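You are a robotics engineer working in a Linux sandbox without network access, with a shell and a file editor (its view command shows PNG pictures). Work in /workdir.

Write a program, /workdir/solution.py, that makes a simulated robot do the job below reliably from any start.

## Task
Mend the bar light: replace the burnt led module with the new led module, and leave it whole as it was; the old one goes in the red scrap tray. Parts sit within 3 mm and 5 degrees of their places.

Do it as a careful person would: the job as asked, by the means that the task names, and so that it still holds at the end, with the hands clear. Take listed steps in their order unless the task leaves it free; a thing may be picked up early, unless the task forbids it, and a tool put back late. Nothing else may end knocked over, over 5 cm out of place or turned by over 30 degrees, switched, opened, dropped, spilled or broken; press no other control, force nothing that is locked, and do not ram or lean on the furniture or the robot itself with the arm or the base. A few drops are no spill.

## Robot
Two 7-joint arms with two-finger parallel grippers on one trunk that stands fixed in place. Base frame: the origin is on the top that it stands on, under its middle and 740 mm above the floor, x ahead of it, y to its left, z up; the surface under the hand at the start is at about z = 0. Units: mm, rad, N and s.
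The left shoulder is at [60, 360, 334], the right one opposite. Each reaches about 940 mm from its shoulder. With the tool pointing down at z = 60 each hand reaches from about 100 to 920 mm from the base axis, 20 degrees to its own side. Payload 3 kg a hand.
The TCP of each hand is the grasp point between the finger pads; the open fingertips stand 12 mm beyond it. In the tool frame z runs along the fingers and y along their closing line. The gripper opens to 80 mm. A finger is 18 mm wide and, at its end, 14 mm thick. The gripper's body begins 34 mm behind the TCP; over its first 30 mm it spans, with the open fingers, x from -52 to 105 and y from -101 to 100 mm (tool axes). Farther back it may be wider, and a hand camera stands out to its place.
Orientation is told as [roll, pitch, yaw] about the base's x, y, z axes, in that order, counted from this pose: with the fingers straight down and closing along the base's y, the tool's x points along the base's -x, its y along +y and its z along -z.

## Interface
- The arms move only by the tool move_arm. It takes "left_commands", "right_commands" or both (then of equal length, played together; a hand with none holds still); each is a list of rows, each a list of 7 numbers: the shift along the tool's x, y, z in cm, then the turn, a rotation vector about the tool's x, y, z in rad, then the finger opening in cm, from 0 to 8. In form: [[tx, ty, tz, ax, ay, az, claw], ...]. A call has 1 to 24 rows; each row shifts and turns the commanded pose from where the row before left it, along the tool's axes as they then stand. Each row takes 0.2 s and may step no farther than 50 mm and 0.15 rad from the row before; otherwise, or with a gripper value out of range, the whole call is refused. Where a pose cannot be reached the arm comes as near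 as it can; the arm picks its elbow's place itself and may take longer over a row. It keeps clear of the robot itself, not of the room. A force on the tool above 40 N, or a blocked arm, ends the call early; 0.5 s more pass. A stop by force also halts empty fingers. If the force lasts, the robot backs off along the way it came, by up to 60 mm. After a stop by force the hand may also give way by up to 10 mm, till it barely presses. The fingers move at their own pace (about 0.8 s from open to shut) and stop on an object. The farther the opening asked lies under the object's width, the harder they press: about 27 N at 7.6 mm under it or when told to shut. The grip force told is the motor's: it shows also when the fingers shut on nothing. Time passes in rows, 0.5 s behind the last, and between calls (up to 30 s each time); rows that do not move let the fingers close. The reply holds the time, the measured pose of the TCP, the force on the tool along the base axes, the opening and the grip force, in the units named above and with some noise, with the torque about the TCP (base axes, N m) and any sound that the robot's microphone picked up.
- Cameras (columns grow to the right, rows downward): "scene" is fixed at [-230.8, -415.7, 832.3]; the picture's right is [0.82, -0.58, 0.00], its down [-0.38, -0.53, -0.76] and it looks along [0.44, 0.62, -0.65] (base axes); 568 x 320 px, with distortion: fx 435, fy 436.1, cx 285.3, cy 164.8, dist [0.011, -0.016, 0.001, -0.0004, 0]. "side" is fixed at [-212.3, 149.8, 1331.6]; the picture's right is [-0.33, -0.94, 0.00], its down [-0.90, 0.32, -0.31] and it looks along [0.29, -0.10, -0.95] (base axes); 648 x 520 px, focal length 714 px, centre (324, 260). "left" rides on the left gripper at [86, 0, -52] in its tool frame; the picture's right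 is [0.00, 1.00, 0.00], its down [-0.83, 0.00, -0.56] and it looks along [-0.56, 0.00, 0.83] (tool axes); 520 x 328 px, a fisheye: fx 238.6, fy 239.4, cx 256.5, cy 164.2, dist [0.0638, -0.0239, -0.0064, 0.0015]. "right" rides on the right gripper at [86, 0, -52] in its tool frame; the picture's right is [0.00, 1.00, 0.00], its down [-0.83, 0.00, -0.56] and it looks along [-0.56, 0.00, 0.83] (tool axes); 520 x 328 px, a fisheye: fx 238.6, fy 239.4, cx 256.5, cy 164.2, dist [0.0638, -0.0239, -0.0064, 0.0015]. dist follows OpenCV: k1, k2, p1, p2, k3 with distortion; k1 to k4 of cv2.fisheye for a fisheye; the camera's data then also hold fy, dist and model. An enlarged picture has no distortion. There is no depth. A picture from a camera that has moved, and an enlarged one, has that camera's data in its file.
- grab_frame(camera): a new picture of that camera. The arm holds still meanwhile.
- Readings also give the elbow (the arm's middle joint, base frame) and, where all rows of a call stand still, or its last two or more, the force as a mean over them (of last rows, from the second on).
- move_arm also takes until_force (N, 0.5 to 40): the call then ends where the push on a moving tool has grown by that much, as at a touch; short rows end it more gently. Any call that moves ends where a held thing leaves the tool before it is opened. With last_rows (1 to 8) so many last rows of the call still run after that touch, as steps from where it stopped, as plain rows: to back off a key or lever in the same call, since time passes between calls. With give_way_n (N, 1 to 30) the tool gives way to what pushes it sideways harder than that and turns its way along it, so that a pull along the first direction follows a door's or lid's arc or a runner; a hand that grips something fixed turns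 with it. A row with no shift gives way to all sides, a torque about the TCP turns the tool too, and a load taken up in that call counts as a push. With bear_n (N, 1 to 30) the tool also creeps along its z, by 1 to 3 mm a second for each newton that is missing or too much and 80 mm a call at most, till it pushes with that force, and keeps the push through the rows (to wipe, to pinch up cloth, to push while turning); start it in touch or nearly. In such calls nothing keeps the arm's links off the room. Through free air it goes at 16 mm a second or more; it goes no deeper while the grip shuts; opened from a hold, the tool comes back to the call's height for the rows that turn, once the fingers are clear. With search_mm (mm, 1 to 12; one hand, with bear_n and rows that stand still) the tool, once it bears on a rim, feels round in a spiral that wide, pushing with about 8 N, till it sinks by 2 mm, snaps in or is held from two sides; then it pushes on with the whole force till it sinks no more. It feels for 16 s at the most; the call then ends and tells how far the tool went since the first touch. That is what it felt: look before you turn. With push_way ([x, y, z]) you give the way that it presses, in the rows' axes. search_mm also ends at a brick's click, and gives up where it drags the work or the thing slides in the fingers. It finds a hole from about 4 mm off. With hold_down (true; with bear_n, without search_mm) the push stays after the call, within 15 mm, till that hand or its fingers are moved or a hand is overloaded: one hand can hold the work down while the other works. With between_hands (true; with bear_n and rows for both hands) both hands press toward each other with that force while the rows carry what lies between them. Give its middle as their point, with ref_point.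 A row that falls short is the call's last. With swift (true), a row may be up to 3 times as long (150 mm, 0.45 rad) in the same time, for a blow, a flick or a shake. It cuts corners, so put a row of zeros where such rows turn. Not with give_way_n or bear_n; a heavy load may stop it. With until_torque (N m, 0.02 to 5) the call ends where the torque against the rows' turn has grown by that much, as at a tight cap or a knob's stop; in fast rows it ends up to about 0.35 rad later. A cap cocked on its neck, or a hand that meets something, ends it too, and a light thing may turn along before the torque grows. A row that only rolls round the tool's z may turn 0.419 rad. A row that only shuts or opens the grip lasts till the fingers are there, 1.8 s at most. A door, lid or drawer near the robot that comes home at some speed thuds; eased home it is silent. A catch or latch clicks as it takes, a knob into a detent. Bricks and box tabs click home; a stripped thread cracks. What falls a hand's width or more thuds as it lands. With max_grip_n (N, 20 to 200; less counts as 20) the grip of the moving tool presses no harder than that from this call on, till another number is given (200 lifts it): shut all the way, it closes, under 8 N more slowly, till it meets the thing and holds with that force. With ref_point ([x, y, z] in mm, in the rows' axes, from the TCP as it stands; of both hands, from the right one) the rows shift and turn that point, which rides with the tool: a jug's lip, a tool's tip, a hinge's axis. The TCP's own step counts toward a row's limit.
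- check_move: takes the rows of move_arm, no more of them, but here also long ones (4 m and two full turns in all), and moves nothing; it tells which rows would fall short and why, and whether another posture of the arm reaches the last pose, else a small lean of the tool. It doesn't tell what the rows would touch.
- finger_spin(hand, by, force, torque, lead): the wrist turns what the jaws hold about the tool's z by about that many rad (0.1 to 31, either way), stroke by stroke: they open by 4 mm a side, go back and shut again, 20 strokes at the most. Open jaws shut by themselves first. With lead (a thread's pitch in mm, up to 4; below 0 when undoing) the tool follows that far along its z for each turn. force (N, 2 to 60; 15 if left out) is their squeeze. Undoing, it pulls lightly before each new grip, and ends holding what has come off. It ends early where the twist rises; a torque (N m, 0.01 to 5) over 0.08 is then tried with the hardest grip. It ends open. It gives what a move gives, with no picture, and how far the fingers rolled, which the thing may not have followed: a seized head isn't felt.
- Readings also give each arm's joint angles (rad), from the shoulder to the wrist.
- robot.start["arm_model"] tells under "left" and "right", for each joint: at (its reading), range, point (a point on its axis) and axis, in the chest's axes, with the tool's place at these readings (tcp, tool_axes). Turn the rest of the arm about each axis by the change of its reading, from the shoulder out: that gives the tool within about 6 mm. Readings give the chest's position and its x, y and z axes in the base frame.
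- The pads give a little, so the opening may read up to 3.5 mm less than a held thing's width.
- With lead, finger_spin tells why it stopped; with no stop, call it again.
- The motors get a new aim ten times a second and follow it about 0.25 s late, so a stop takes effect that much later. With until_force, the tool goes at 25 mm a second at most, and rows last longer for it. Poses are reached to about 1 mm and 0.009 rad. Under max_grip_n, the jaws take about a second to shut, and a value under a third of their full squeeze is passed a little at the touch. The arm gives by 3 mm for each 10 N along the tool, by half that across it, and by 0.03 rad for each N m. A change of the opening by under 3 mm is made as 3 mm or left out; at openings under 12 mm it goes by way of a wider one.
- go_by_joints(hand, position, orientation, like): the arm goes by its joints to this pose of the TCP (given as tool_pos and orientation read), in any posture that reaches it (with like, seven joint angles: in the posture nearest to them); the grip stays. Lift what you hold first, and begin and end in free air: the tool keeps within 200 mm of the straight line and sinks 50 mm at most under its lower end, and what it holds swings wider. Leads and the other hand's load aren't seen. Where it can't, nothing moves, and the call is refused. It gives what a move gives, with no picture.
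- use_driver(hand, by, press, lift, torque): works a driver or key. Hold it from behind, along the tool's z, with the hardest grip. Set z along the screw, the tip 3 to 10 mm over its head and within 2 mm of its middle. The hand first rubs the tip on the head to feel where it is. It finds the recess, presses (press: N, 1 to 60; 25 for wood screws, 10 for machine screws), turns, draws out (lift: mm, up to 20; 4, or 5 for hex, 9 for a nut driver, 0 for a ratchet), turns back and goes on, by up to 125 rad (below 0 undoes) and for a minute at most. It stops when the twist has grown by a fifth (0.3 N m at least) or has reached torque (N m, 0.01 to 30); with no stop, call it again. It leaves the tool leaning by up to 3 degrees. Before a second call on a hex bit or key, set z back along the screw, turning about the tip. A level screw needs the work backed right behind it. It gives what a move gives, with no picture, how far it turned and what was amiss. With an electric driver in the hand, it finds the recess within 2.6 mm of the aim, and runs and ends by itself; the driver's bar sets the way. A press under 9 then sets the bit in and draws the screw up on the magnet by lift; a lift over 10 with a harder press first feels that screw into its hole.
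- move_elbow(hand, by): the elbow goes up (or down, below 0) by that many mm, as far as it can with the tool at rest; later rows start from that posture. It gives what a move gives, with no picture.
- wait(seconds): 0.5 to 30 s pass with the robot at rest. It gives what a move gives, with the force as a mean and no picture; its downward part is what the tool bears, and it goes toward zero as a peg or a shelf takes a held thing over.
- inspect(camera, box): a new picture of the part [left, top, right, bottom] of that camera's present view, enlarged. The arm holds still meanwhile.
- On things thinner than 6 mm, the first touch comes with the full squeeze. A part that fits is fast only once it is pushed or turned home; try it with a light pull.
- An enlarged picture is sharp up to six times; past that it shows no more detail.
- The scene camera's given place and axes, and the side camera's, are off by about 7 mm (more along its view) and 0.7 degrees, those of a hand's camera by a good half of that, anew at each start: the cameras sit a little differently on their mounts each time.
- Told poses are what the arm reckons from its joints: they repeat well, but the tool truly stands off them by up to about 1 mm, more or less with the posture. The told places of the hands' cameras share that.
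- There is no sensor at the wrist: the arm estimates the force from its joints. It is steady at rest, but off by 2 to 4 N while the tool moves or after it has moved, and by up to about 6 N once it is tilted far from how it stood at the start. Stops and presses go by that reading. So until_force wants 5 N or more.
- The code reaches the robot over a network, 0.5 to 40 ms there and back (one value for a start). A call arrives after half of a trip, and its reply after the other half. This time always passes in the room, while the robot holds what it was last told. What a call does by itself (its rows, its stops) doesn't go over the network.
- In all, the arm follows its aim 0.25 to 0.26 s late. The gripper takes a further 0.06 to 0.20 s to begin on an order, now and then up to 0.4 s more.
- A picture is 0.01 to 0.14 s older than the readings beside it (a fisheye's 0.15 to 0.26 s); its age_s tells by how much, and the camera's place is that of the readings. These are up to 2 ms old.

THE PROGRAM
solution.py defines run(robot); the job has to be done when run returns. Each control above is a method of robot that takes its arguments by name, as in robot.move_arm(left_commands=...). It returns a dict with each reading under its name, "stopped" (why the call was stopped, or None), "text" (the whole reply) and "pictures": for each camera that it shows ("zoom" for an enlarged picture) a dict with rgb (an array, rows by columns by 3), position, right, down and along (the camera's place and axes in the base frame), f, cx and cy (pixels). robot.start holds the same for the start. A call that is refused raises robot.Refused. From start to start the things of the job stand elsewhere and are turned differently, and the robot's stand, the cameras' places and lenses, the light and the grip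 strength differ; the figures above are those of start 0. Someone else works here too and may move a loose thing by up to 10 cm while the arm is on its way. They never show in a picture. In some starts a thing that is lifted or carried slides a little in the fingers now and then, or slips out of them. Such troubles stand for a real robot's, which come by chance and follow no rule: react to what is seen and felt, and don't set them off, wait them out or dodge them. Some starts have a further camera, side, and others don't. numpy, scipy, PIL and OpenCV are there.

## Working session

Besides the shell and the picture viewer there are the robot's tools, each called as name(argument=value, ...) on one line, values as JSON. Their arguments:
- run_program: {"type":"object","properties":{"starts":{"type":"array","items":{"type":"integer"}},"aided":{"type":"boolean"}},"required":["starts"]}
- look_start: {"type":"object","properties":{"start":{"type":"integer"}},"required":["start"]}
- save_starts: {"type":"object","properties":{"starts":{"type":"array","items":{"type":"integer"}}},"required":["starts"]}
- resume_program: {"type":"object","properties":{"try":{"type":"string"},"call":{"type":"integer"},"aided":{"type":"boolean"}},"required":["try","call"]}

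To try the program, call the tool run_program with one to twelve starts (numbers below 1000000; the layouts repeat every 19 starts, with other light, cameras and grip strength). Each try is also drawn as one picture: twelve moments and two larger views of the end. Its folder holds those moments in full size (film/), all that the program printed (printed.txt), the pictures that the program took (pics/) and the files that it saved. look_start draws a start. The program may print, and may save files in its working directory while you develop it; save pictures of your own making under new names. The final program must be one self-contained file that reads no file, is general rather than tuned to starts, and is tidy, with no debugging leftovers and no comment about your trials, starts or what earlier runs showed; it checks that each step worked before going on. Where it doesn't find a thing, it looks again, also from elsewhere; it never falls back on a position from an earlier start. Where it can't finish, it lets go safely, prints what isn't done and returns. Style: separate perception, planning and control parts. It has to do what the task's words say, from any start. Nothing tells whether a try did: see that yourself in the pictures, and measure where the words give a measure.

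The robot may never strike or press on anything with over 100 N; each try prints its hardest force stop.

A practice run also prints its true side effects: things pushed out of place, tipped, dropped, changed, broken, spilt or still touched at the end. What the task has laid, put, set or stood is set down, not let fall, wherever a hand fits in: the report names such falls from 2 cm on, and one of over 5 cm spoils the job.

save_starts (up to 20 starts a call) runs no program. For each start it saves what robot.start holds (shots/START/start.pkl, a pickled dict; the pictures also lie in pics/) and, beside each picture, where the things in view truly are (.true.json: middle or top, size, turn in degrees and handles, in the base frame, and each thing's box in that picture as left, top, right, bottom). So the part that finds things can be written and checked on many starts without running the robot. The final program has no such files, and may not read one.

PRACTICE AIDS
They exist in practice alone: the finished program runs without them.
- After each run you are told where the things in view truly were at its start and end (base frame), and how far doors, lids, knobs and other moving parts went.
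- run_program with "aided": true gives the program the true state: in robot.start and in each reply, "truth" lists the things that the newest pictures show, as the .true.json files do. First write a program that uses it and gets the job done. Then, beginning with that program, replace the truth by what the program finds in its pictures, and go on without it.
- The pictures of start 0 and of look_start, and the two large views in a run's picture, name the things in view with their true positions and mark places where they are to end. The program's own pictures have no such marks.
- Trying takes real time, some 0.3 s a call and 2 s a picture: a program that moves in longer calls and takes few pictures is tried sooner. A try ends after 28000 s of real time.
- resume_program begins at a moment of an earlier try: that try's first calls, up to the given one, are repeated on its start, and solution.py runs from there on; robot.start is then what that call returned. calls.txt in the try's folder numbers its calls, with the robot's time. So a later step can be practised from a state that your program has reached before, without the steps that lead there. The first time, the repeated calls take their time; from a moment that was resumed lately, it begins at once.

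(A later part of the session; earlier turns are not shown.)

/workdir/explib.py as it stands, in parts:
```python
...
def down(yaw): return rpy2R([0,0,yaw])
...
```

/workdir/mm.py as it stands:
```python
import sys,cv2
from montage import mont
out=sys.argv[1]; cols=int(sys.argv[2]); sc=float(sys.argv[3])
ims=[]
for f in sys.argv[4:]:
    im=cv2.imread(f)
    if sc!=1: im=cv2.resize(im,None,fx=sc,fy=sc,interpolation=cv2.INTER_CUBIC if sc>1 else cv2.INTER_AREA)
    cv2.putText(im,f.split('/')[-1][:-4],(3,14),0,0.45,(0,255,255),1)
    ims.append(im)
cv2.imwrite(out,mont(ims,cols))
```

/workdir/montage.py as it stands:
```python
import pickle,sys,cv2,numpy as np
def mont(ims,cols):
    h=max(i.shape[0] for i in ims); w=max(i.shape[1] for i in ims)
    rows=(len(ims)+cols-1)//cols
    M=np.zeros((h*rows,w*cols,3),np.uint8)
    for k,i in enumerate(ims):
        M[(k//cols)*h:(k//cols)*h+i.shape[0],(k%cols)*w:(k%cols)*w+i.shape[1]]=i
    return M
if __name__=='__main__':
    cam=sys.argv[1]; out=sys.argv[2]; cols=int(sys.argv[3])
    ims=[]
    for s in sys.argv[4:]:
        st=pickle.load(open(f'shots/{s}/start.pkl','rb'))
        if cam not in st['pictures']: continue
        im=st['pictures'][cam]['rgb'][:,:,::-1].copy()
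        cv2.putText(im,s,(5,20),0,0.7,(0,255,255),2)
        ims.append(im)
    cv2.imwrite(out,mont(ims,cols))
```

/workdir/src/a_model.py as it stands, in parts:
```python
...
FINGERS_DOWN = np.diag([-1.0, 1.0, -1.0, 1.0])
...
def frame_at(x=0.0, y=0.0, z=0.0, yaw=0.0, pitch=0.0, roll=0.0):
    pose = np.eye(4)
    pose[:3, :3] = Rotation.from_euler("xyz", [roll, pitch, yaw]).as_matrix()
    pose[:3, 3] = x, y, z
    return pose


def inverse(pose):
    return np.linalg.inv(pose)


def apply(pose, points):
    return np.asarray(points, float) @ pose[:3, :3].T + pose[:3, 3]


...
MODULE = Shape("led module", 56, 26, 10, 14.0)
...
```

```bash
cd /workdir && ls runs v v/s0 | head -120 && python3 - <<'E'
import pickle
s=pickle.load(open('runs/013_start0/shots.pkl','rb'))
for i,x in enumerate(s):
    print(i,x['n'],x['cam'],x['kind'],x['stack'][-40:],x['state']['held'])
print(s[10]['truth'])
print({k:v for k,v in s[10]['pic'].items() if k!='png'})
print(s[10]['reply'])
E
```

```text
runs:
002_start2
003_start0
004_start0
005_start0
006_start5
007_start7
008_start5
009_start5
010_start7
011_start0
012_start0
013_start0
013_start5
014_start0
015_start0
016_start1
016_start10
016_start15
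016_start16
016_start3
016_start9
017_start10
018_start10
019_start10
020_start10
021_start10
022_start10
023_start3

v:
a.png
b.png
hand.png
m1.png
m2.png
m3.png
r8.png
s0
scene_a.png
scenes.png
side_a.png

v/s0:
00.png
01.png
02.png
03.png
04.png
05.png
06.png
07.png
08.png
09.png
10.png
11.png
12.png
13.png
14.png
15.png
16.png
17.png
18.png
19.png
20.png
21.png
22.png
23.png
24.png
25.png
26.png
27.png
28.png
29.png
30.png
31.png
32.png
33.png
34.png
35.png
36.png
37.png
38.png
39.png
40.png
41.png
42.png
43.png
44.png
0 7 right right survey/look None
1 10 right right survey/look None
2 13 right right survey/calibrate/look None
3 16 right right survey/calibrate/look None
4 19 right right survey/calibrate/look None
5 22 right right survey/calibrate/look None
6 30 left left survey/look None
7 33 left left survey/look None
8 36 left left survey/calibrate/look None
9 39 left left survey/calibrate/look None
10 42 left left survey/calibrate/look None
11 45 left left survey/calibrate/look None
12 49 left left pick/sight/look None
13 57 left left pick/look clip0
14 60 left left place/approach/look clip0
15 67 left left place/confirm/look None
16 77 right right pick/sight/look None
17 85 right right pick/look clip1
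18 88 right right place/approach/look clip1
19 95 right right place/confirm/look None
20 99 right right pick/sight/look None
21 106 right right pick/look cover
22 109 right right place/approach/look cover
23 116 right right place/confirm/look None
24 119 right right next_move/find_burnt/look None
25 129 left left pick/sight/look None
26 136 left left pick/look burnt
27 139 left left place/approach/look burnt
28 146 left left place/confirm/look None
29 156 right right pick/sight/look None
30 163 right right pick/look spare
31 166 right right place/approach/look spare
32 173 right right place/confirm/look None
33 177 right right pick/sight/look None
34 184 right right pick/look cover
35 187 right right place/approach/look cover
36 195 right right place/confirm/look None
37 205 left left pick/sight/look None
38 212 left left pick/look clip0
39 215 left left place/approach/look clip0
40 225 left left place/confirm/look None
41 235 right right pick/sight/look None
42 242 right right pick/look clip1
43 245 right right place/approach/look clip1
44 255 right right place/confirm/look None
[{'name': 'bar light housing', 'centre': [241.0, 62.0, 26.0], 'size': [238.0, 44.0, 52.0], 'yaw': -73.0, 'tilt': 0, 'foot_top_z': [0.0, 52.0]}, {'name': 'led module', 'centre': [218.0, 242.0, 17.0], 'size': [56.0, 26.0, 10.0], 'yaw': -71.0, 'tilt': 0, 'foot_top_z': [12.0, 22.0]}, {'name': 'glare frame', 'centre': [241.0, 62.0, 25.0], 'size': [186.0, 44.0, 18.0], 'yaw': -73.0, 'tilt': 0, 'foot_top_z': [16.0, 34.0]}, {'name': 'opal diffuser', 'centre': [241.0, 62.0, 36.0], 'size': [186.0, 38.0, 16.0], 'yaw': -73.0, 'tilt': 0, 'foot_top_z': [28.0, 44.0]}, {'name': 'end clip', 'centre': [211.0, 160.0, 52.0], 'size': [32.0, 44.0, 15.0], 'yaw': -73.0, 'tilt': 0, 'foot_top_z': [44.0, 59.0]}, {'name': 'end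 clip', 'centre': [272.0, -37.0, 52.0], 'size': [32.0, 44.0, 15.0], 'yaw': -73.0, 'tilt': 0, 'foot_top_z': [44.0, 59.0]}, {'name': 'scrap', 'top': [230.0, -290.0, 4.0], 'size': [134.0, 94.0], 'yaw': -90.0}, {'name': 'leaflet', 'centre': [447.0, 95.0, 133.0], 'size': [420.0, 193.0, 265.0], 'yaw': -93.0, 'tilt': 0, 'foot_top_z': [0.0, 265.0]}, {'name': 'module rest', 'centre': [218.0, 242.0, 6.0], 'size': [20.0, 52.0, 12.0], 'yaw': 19.0, 'tilt': 0, 'foot_top_z': [0.0, 12.0]}, {'name': 'cream tape roll', 'centre': [300.0, -700.0, 24.0], 'size': [108.0, 108.0, 48.0], 'yaw': -90.0, 'tilt': 0, 'foot_top_z': [0.0, 48.0]}, {'name': 'red scrap tray', 'centre': [230.0, -290.0, 15.0], 'size': [140.0, 100.0, 30.0], 'yaw': -90.0, 'tilt': 0, 'foot_top_z': [0.0, 30.0]}, {'name': 'boxed spare lens', 'centre': [140.0, -825.0, 20.0], 'size': [48.0, 66.0, 40.0], 'yaw': -84.0, 'tilt': 0, 'foot_top_z': [0.0, 40.0]}]
{'position': array([270.3, 168. , 181.4]), 'right': array([ 9.653e-01, -2.611e-01, -2.000e-04]), 'down': array([-0.2159, -0.7986,  0.5619]), 'along': array([-0.147 , -0.5423, -0.8273]), 'f': 238.6, 'cx': 256.5, 'cy': 164.2, 'fy': 239.4, 'dist': array([ 0.0638, -0.0239, -0.0064,  0.0015]), 'model': 'fisheye', 'age_s': 0.211}
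{'stopped': None, 't': 52.5, 'left_tool_pos': [247.5, 84.2, 129.8], 'left_orientation': [0.0, 0.0, -1.834], 'left_ft_force': [0.3, 0.2, 0.1], 'left_mean force': [0.36, 0.32, 0.22], 'left_torque': [0.16, -0.06, 0.11], 'left_opening': 80.1, 'left_grasp_force': 0.0, 'left_joint angles': [0.86, -0.188, 0.131, 2.936, 0.063, 0.394, -0.902], 'left_elbow': [66.0, 336.8, 659.9], 'right_tool_pos': [298.3, -760.3, 399.6], 'right_orientation': [0.0, -0.003, -0.801], 'right_ft_force': [-1.2, 1.7, 0.3], 'right_mean force': [-0.97, 1.73, 0.2], 'right_torque': [-0.3, 0.01, 0.01], 'right_opening': 80.1, 'right_grasp_force': 0.1, 'right_joint angles': [-0.541, -0.325, -0.442, 2.21, -0.145, 1.227, -0.112], 'right_elbow': [16.0, -374.9, 657.1], "left joints allow a turn about the tool's z of": [2.967, -3.665], 'chest position': [-0.2, -0.0, 333.9], 'chest axes': [[1.0, 0.0, 0.0], [0.0, 1.0, 0.0], [0.0, 0.0, 1.0]]}
```

```bash
cd /workdir && python3 mm.py v/m1.png 3 1 v/s0/{00,01,02,03,04,05,06,07,10,12,13,14}.png && python3 mm.py v/m2.png 3 1 v/s0/{15,20,21,22,23,24,25,26,27,28,29,30}.png && python3 mm.py v/m3.png 3 1 v/s0/{31,32,33,34,35,36,37,38,39,40,43,44}.png
```

```text
(no output)
```

View /workdir/v/m1.png

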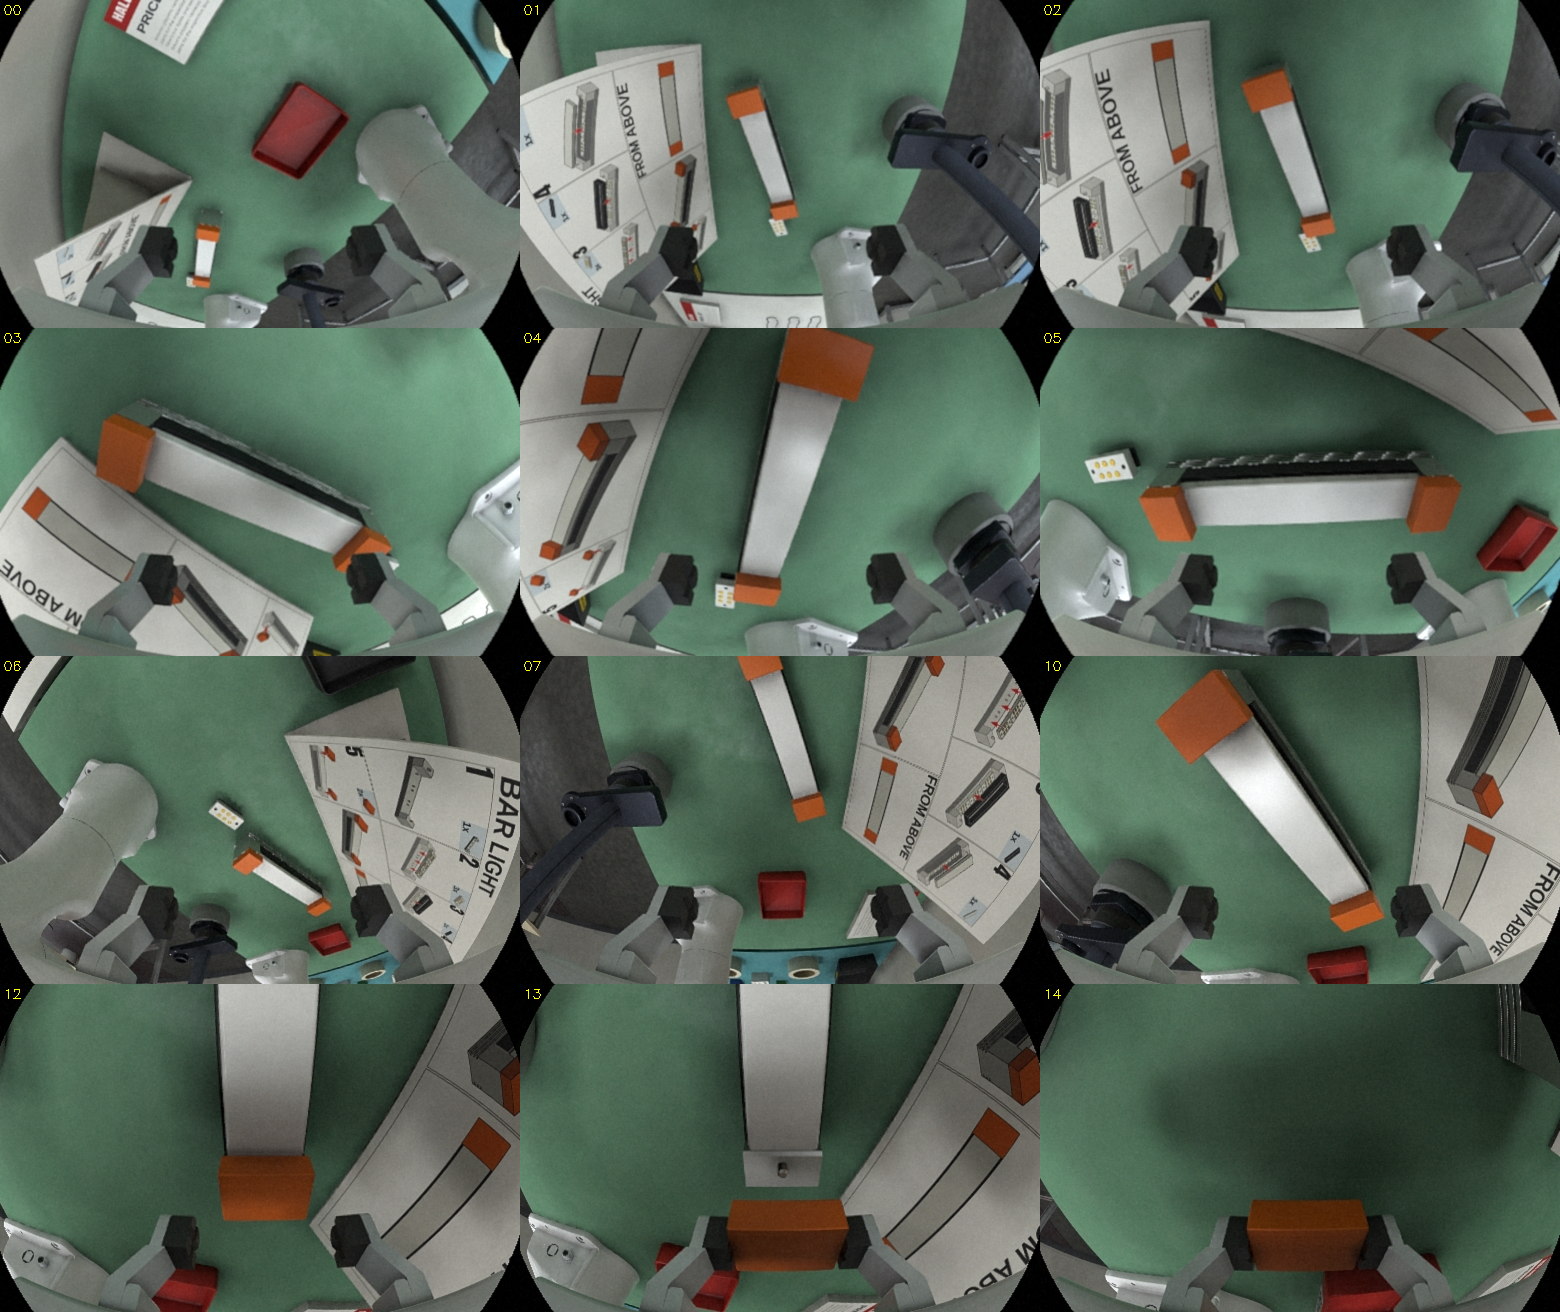

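View /workdir/v/m2.png

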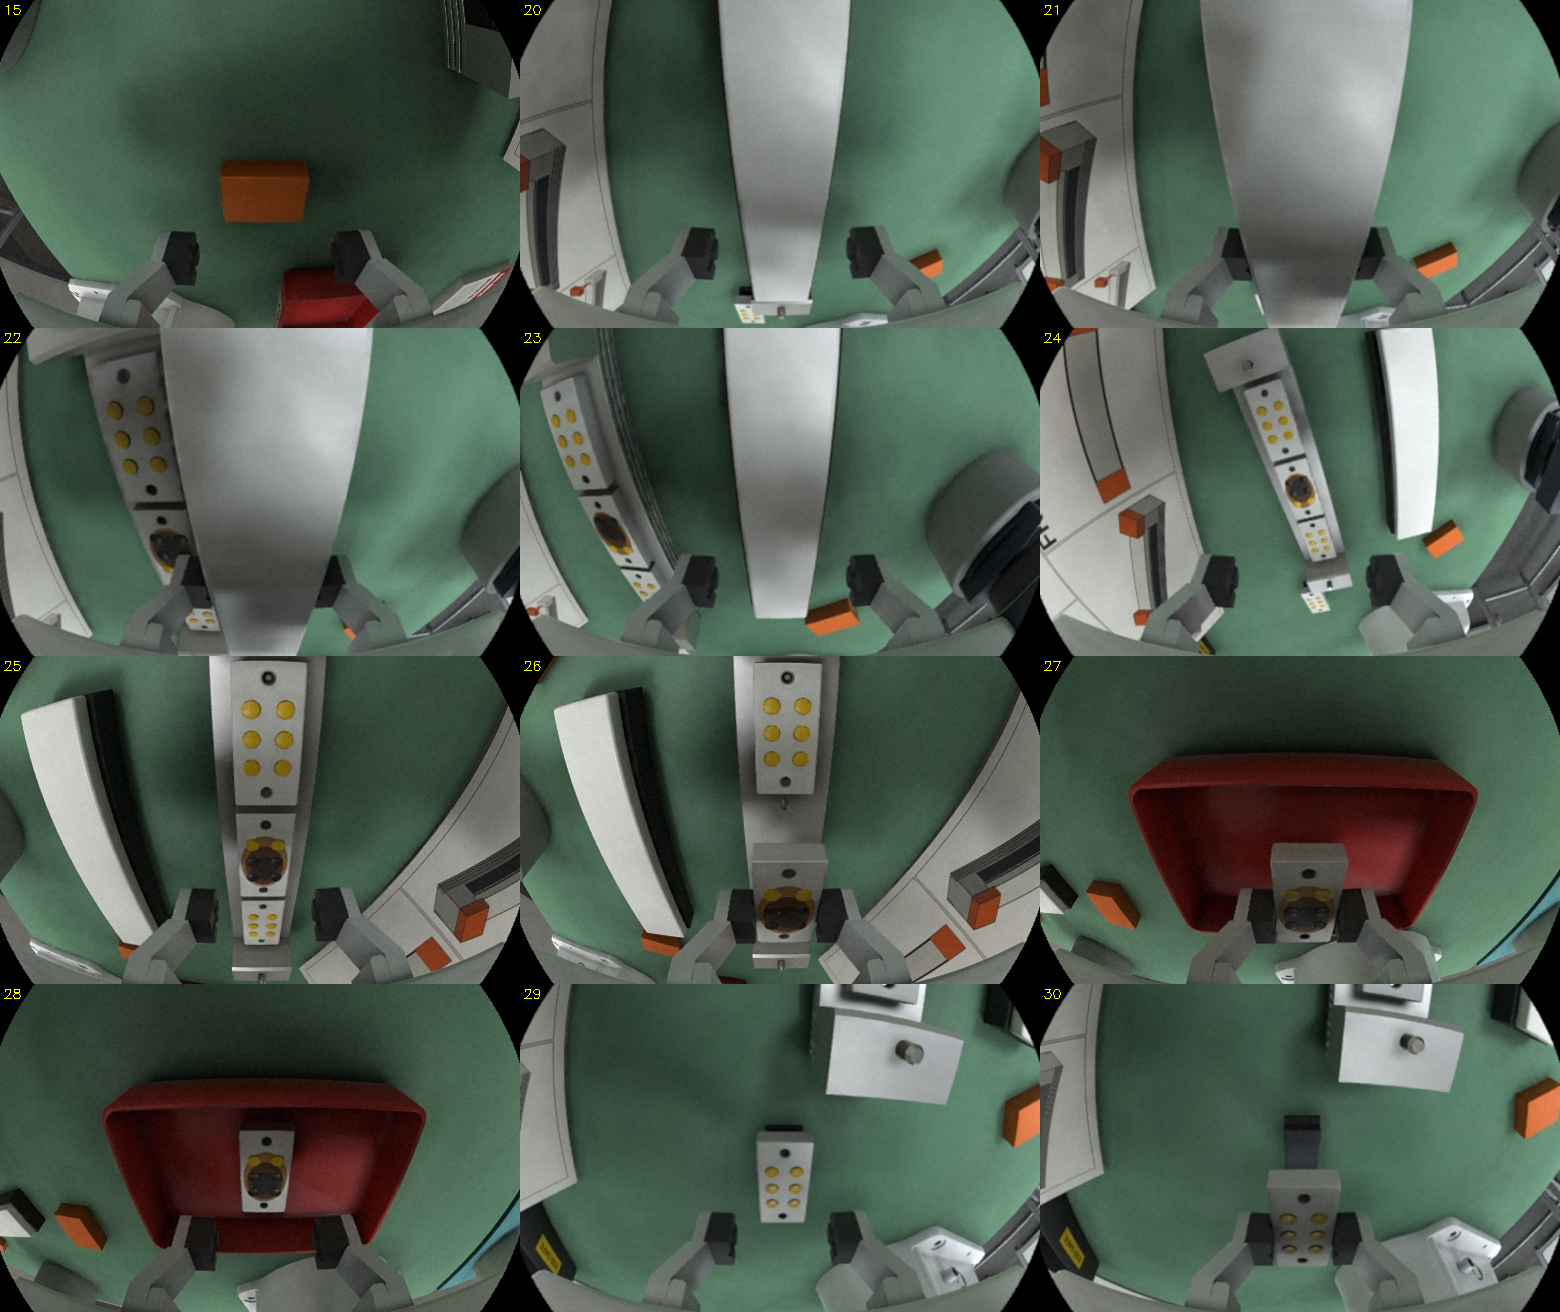

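View /workdir/v/m3.png

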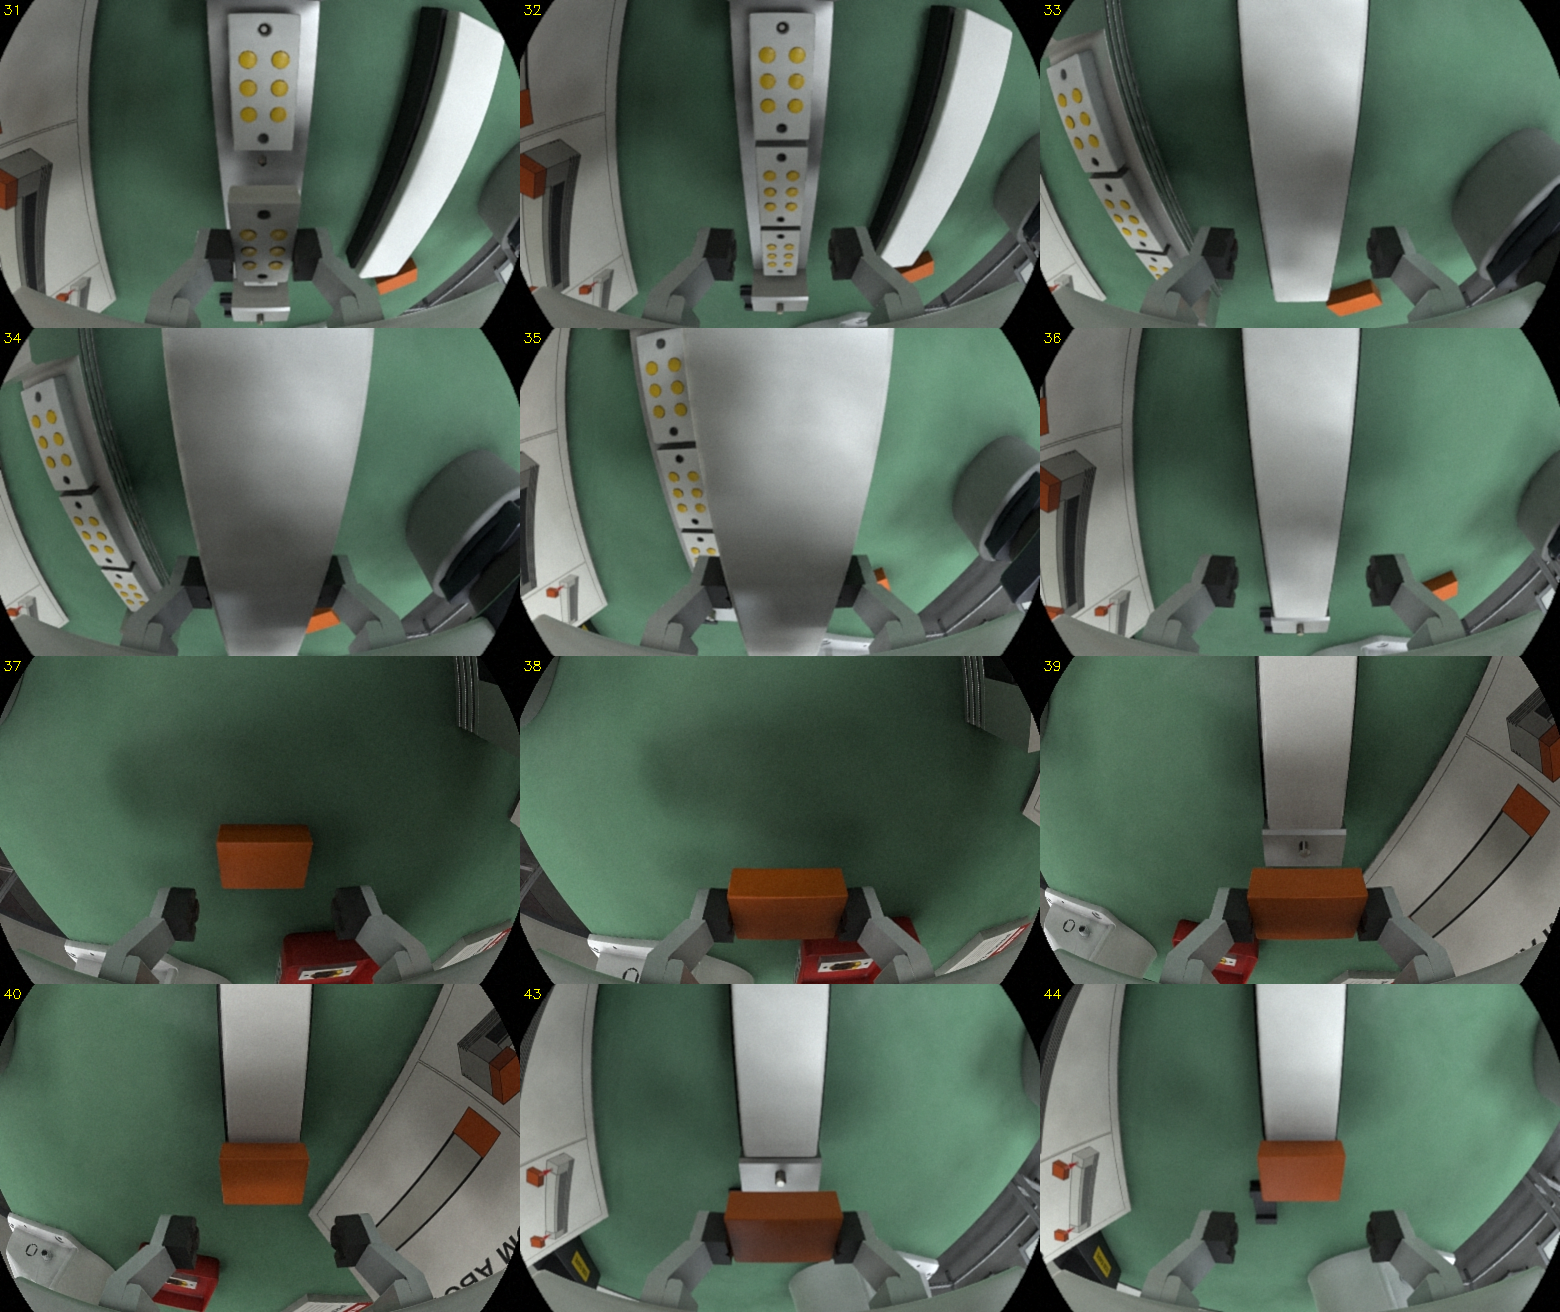

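```bash
cd /workdir
cat > src/b_vision.py <<'E'


# ======================================================================
# Perception
# ======================================================================
# Each thing is sketched as a few prisms of one colour.  It is found by
# matching their footprints in a plan view, then measured by fitting their
# outlines to the edges in the pictures.

CELL = 3.0
MAP_X, MAP_Y = np.arange(-60, 570, CELL), np.arange(-600, 601, CELL)
EDGE_SPACING = 3.0
LENS_RADIUS = 1.12          # the fisheye's picture is black beyond it
MAT_HUE = np.array([-0.30, -0.19])      # log red and log blue over green, against white
LED_RADIUS = 4.0
LED_PLACES = [(x, y) for x in (-12.0, 0.0, 12.0) for y in (-6.5, 6.5)]

# How far each of x, y, z, yaw, pitch and roll may be off what is believed.
ON_LEVEL = np.array([10, 10, 0, 0.1, 0, 0])
ANY_HEIGHT = np.array([10, 10, 8, 0.1, 0, 0])
IN_FINGERS = np.array([3, 0.5, 3, 0.005, 0.03, 0.005])
MOUNT_PLAY = np.array([3, 3, 3, 0.008, 0.008, 0.008])


def ramp(values, low, high):
    return np.clip((values - low) / (high - low), 0, 1)


@dataclass
class Patch:
    """A prism of one colour: the corners of its top, counter-clockwise, and how far it reaches down."""
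    colour: str
    corners: np.ndarray
    depth: float = 0.0
    weight: float = 1.0

    def moved(self, pose, weight=1.0):
        return Patch(self.colour, apply(pose, self.corners), self.depth, self.weight * weight)

    def outline(self, eye):
        """Points on the edge that the eye sees against the background, and the edge's direction at each."""
        points, directions = [], []
        for start, side in zip(self.corners, np.roll(self.corners, -1, axis=0) - self.corners):
            length = np.linalg.norm(side)
            count = max(1, round(length / EDGE_SPACING))
            facing = (eye - start)[:2] @ (side[1], -side[0]) > 0
            points.append(start - (0, 0, self.depth * facing) + np.outer((np.arange(count) + 0.5) / count, side))
            directions.append(np.tile(side / length, (count, 1)))
        return np.vstack(points), np.vstack(directions)


def box_patch(colour, length, width, top, depth=0.0, x=0.0):
    signs = np.array([(-1, -1), (1, -1), (1, 1), (-1, 1)])
    return Patch(colour, np.c_[signs * (length / 2, width / 2) + (x, 0), [top] * 4], depth)


def led_patches():
    angles = np.arange(8) * math.pi / 4
    ring = np.c_[np.cos(angles), np.sin(angles)] * LED_RADIUS / math.cos(math.pi / 8)
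    return [Patch("yellow", np.c_[ring + place, [MODULE.height + 1.0] * 8]) for place in LED_PLACES]


def box(pose, shape, swell):
    """A solid as (the pose that takes the base frame to its own, lowest corner, highest corner)."""
    half = np.array([shape.length / 2, shape.width / 2, 0.0])
    return inverse(pose), -half - swell, half + (0, 0, shape.height) + swell


def hidden_by(solids, eye, points):
    """Tells for each point whether one of the solids is in the eye's way."""
    hidden = np.zeros(len(points), bool)
    for into, low, high in solids:
        origin = apply(into, eye)
        with np.errstate(divide="ignore", invalid="ignore"):
            rate = 1 / (apply(into, points) - origin)
            a, b = (low - origin) * rate, (high - origin) * rate
        hidden |= np.maximum(np.minimum(a, b).max(axis=1), 0) < np.minimum(np.maximum(a, b).min(axis=1), 1)
    return hidden


class Camera:
    """A hand camera: how it sits off its told place, and its colour cast."""

    def __init__(self):
        self.mount = np.eye(4)
        self.cast = np.zeros(2)


class View:
    """One picture of a hand camera, split into the colours of the job."""

    def __init__(self, picture, camera, tool, opening):
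        self.camera, self.tool, self.opening = camera, tool, opening
        self.told = np.eye(4)
        self.told[:3] = np.column_stack([picture[key] for key in ("right", "down", "along", "position")])
        self.focal = np.array([picture["f"], picture.get("fy", picture["f"])])
        self.centre = np.array([picture["cx"], picture["cy"]])
        self.bend = np.append(np.asarray(picture["dist"])[::-1], 1.0)
        self.rgb = cv2.GaussianBlur(np.asarray(picture["rgb"], np.float32), (0, 0), 0.7)
        self.colours = self._split()
        self.load = []

    def _split(self):
        logs = np.log(self.rgb + 6)
        hue = logs[..., ::2] - logs[..., 1:2]
        on_mat = (abs(hue - self.camera.cast - MAT_HUE) < 0.16).all(axis=-1)
        if on_mat.mean() > 0.05:
            self.camera.cast = np.median(hue[on_mat], axis=0) - MAT_HUE
        red, blue = np.moveaxis((hue - self.camera.cast).astype(np.float32), -1, 0)
        light = self.rgb[..., 1] / np.median(self.rgb[..., 1])
        mat = ramp(-red, 0.09, 0.19) * ramp(-blue, -0.02, 0.06) * ramp(light, 0.2, 0.3)
        return {"solid": 1 - mat,
                "orange": ramp(red, 0.32, 0.46) * ramp(-blue, 0.27, 0.41),
                "red": ramp(red, 0.45, 0.65) * ramp(blue, -0.41, -0.27),
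                "yellow": ramp(-blue, 0.3, 0.55) * ramp(-red, -0.46, -0.32) * ramp(red, -0.15, -0.05),
                "white": ramp(-abs(red), -0.19, -0.11) * ramp(-abs(blue), -0.3, -0.2) * ramp(light, 0.45, 0.65)}

    @property
    def pose(self):
        return self.told @ self.camera.mount

    def project(self, points, pose=None):
        local = apply(inverse(self.pose if pose is None else pose), points)
        radius = np.maximum(np.hypot(local[:, 0], local[:, 1]), 1e-9)
        angle = np.minimum(np.arctan2(radius, local[:, 2]), 1.3)
        return self.centre + self.focal * local[:, :2] * (angle * np.polyval(self.bend, angle ** 2) / radius)[:, None]

    def hand_solids(self):
        into, gap = inverse(self.tool), self.opening / 2
        solids = [(into, np.array([-60, -110, -80]), np.array([28, 110, -31]))]
        for side in (1, -1):
            for low, high in (((-12, gap, -14), (12, gap + 17, 15)), ((-14, gap + 2, -40), (14, gap + 34, -2))):
                corners = np.array([low, high]) * (1, side, 1)
                solids.append((into, corners.min(axis=0), corners.max(axis=0)))
        return solids

    def shows(self, points, solids):
        """Where the points are in the picture, and which of them are in plain view."""
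        pixels = self.project(points)
        shown = ((np.hypot(*((pixels - self.centre) / self.focal).T) < LENS_RADIUS)
                 & (pixels > 3).all(axis=1) & (pixels < np.array(self.rgb.shape[1::-1]) - 4).all(axis=1))
        shown[shown] = ~hidden_by(self.hand_solids() + solids, self.pose[:3, 3], points[shown])
        return pixels, shown

    @staticmethod
    def sample(image, pixels):
        return cv2.remap(image, pixels.astype(np.float32), None, cv2.INTER_LINEAR, borderMode=cv2.BORDER_REPLICATE)

    def plan(self, colour, z, solids):
        """A map of the plane at that height: 1 where it shows the colour, -1 where not, 0 where it is unseen."""
        grid = np.stack(np.broadcast_arrays(MAP_X[:, None], MAP_Y, z), axis=-1)
        pixels, shown = self.shows(grid.reshape(-1, 3), solids)
        return (2 * self.sample(self.colours[colour], pixels.reshape(*grid.shape[:2], 2)) - 1) * shown.reshape(grid.shape[:2])

    def edges_near(self, colour, pixels, normals, reach):
        """How far along each normal the colour ends (nan: not within reach), and whether it shows inside."""
        limit = math.ceil(reach.max()) + 2
        steps = np.arange(-limit, limit + 0.1, 0.5)
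        line = pixels[:, None] + normals[:, None] * steps[:, None]
        rgb, share = self.sample(self.rgb, line), self.sample(self.colours[colour], line)
        slope = np.linalg.norm(rgb[:, 5:-3] - rgb[:, 3:-5], axis=-1)
        steps = steps[4:-4]
        ending = np.maximum(0, share[:, :-8] - share[:, 8:] - 0.4)
        score = slope * ending * (1 - 0.5 * (steps / reach[:, None]) ** 2) * (abs(steps) <= reach[:, None])
        peak = slope * (abs(steps - steps[score.argmax(axis=1), None]) <= 1.5)
        peak = np.maximum(0, peak - 0.6 * peak.max(axis=1, keepdims=True))
        offsets = (peak * steps).sum(axis=1) / np.maximum(peak.sum(axis=1), 1e-9)
        inside = share[:, 2 * limit - 5:2 * limit - 1].max(axis=1) > 0.4
        return np.where(score.max(axis=1) > 0.5, offsets, np.nan), inside


@dataclass
class Matches:
    """Outline points of one colour in one view, and the edges that were found for them."""
    view: View
    colour: str
    points: np.ndarray
    weights: np.ndarray
    normals: np.ndarray
    edges: np.ndarray
    inside: np.ndarray

    def misses(self, pose, mount):
        pixels = self.view.project(apply(pose, self.points), self.view.told @ mount)
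        return ((pixels - self.edges) * self.normals).sum(axis=1)


def match_outline(view, patches, pose, solids, reach):
    """Looks for the patches' outlines up to reach mm off where the pose puts them."""
    eye = view.pose[:3, 3]
    for colour in sorted({patch.colour for patch in patches}):
        own = [patch for patch in patches if patch.colour == colour]
        outlines = [patch.outline(apply(inverse(pose), eye)) for patch in own]
        points, directions = (np.vstack(column) for column in zip(*outlines))
        weights = np.concatenate([[patch.weight] * len(outline[0]) for patch, outline in zip(own, outlines)])
        pixels, shown = view.shows(apply(pose, points), solids)
        if shown.any():
            points, pixels = points[shown], pixels[shown]
            along = view.project(apply(pose, points + 0.5 * directions[shown])) - pixels
            normals = along[:, ::-1] * (-1, 1) / np.maximum(np.hypot(*along.T), 1e-9)[:, None]
            span = np.clip(reach * view.focal[0] / np.linalg.norm(apply(pose, points) - eye, axis=1), 2.5, 30)
            offsets, inside = view.edges_near(colour, pixels, normals, span)
            yield Matches(view, colour, points, weights[shown], normals, pixels + normals * offsets[:, None], inside)


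@dataclass
class Fit:
    pose: np.ndarray
    doubt: np.ndarray       # what is left of the play in x, y, z, yaw, pitch and roll
    hits: int               # outline points that lie on an edge
    support: float          # their share among the points in view
    wrong: float            # the share of points that lack their colour, for the worst colour

    @property
    def sound(self):
        return self.hits >= 12 and self.support > 0.4 and self.wrong < 0.25

    @property
    def sure(self):
        return self.sound and self.doubt[:2].max() < 1.5


def fit_outline(views, patches, guess, play, solids_at, reaches=(6, 3, 1.5), camera=None):
    """Moves the sketch from the guess onto the edges in the views; given a camera, finds its mount too."""
    play = np.concatenate([play, MOUNT_PLAY * (camera is not None)])
    free = play > 0

    def unpack(values):
        step = np.zeros(12)
        step[free] = values * play[free]
        return guess @ frame_at(*step[:6]), frame_at(*step[6:])

    def misses(values):
        pose, mount = unpack(values)
        return [np.nan_to_num(m.misses(pose, mount if camera else m.view.camera.mount), nan=np.inf) for m in matches]

    def errors(values):
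        return np.concatenate([values] + [np.where(np.isfinite(miss), miss * m.weights, 0)
                                          for m, miss in zip(matches, misses(values))])

    values = np.zeros(free.sum())
    for reach in (*reaches, reaches[-1]):
        pose = unpack(values)[0]
        matches = [m for view in views for m in match_outline(view, patches, pose, solids_at(view, pose), reach)]
        solution = least_squares(errors, values, loss="cauchy", f_scale=max(1.0, reach / 1.5), xtol=1e-3, ftol=1e-4)
        values = solution.x
        if camera:
            camera.mount = unpack(values)[1]
    doubt = np.zeros(12)
    doubt[free] = play[free] * np.sqrt(np.diag(np.linalg.inv(solution.jac.T @ solution.jac + 1e-3 * np.eye(len(values)))))
    hits = sum(int((abs(miss) < 1.5).sum()) for miss in misses(values))
    wrong = [(~np.concatenate([m.inside for m in matches if m.colour == colour])) for colour in {m.colour for m in matches}]
    return Fit(unpack(values)[0], doubt[:6], hits, hits / max(1, sum(len(m.points) for m in matches)),
               max((flags.sum() / (len(flags) + 10) for flags in wrong), default=1.0))
E
cat > vt.py <<'E'
"""offline vision test helpers"""
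import pickle, sys, time, glob
src = "".join(open(f"/workdir/src/{n}.py").read() for n in ("a_model", "b_vision", "c_plan"))
exec(compile(src, "all", "exec"))
def load(run):
    shots = [s for s in pickle.load(open(f"/workdir/runs/{run}/shots.pkl", "rb")) if s["kind"] != "zoom"]
    return shots
def mkview(s, cams):
    p = dict(s["pic"]); p["rgb"] = cv2.imdecode(p["png"], 1)
    r = s["reply"]; n = s["cam"]
    roll, pitch, yaw = r[n + "_orientation"]
    tool = frame_at(*r[n + "_tool_pos"], yaw, pitch, roll) @ FINGERS_DOWN
    v = View(p, cams[n], tool, r[n + "_opening"]); v.raw = p["rgb"]
    return v
def tpose(t):
    return frame_at(t["centre"][0], t["centre"][1], t["foot_top_z"][0], math.radians(t["yaw"]))
def sheet(imgs, path, cols=3, scale=1):
    imgs = [cv2.resize(np.clip(i, 0, 255).astype(np.uint8), None, fx=scale, fy=scale) if scale != 1 else np.clip(i, 0, 255).astype(np.uint8) for i in imgs]
    while len(imgs) % cols: imgs.append(imgs[0] * 0)
    cv2.imwrite(path, np.vstack([np.hstack(imgs[i:i + cols]) for i in range(0, len(imgs), cols)])[..., ::-1])
RUNS = ["013_start0", "013_start5", "016_start1", "016_start3", "016_start9", "016_start10", "016_start15", "016_start16"]
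E
cat > /tmp/t1.py <<'E'
exec(open('/workdir/vt.py').read())
imgs=[]
for run,idx in (("013_start0",(0,25,30)),("013_start5",(1,26,28)),("016_start3",(4,24,35)),("016_start9",(6,23,39))):
    S=load(run); cams={"left":Camera(),"right":Camera()}
    for i in idx:
        v=mkview(S[i],cams); c=v.colours
        im=(1-c["solid"])[...,None]*[0,110,0]+c["orange"][...,None]*[255,128,0]+c["red"][...,None]*[255,0,80]+c["yellow"][...,None]*[255,255,0]+c["white"][...,None]*[200,200,200]
        # hand mask
        u,w=np.meshgrid(np.arange(520.),np.arange(328.))
        pts=cv2.fisheye.undistortPoints(np.c_[u.ravel(),w.ravel()][None],np.array([[238.6,0,256.5],[0,239.4,164.2],[0,0,1]]),S[i]["pic"]["dist"])[0]
        rays=np.c_[pts,np.ones(len(pts))]; rays/=np.linalg.norm(rays,axis=1)[:,None]
        _,sh=v.shows(apply(v.pose,rays*300),[])
        raw=v.raw.astype(float).copy(); raw[~sh.reshape(328,520)]+= [0,0,70]
        imgs+= [raw,im]
sheet(imgs,"/workdir/v/a.png",4,0.8)
E
python3 /tmp/t1.py
```

```text
Traceback (most recent call last):
  File "/tmp/t1.py", line 6, in <module>
    v=mkview(S[i],cams); c=v.colours
             ~^^^
IndexError: list index out of range
```

View /workdir/v/a.png

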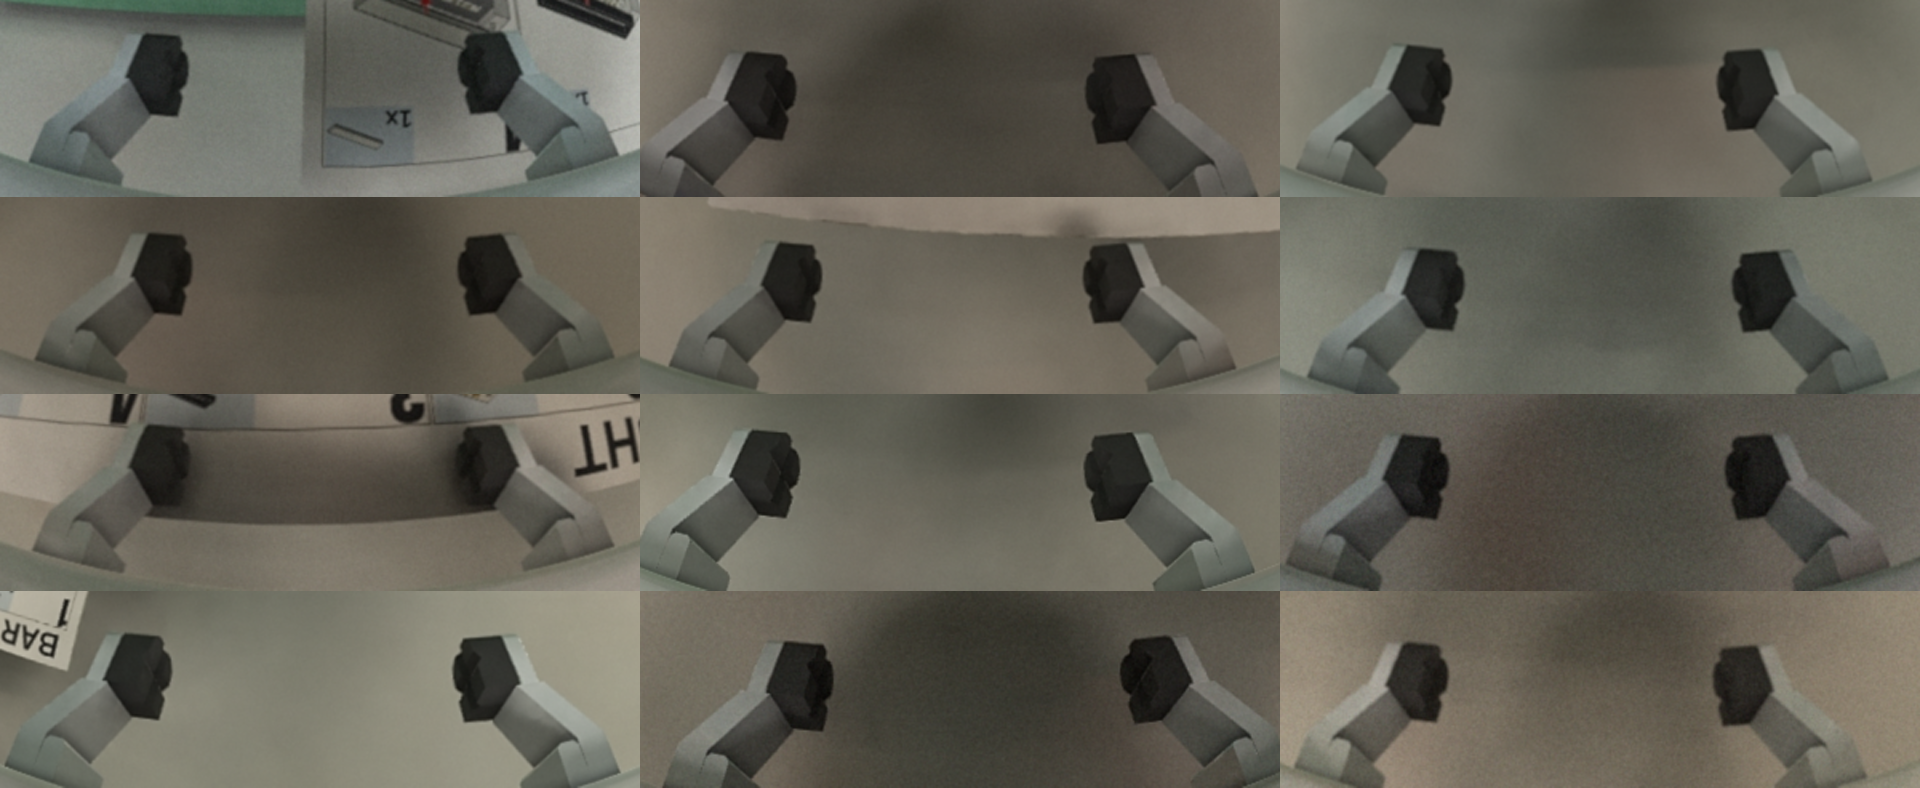

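```bash
cd /workdir && python3 - <<'E'
exec(open('/workdir/vt.py').read())
for r in RUNS: print(r, len(load(r)))
E
sed -i 's/("013_start5",(1,26,28))/("013_start5",(1,8,-1))/' /tmp/t1.py; python3 /tmp/t1.py
```

```text
013_start0 45
013_start5 20
016_start1 67
016_start3 50
016_start9 51
016_start10 24
016_start15 51
016_start16 45
```

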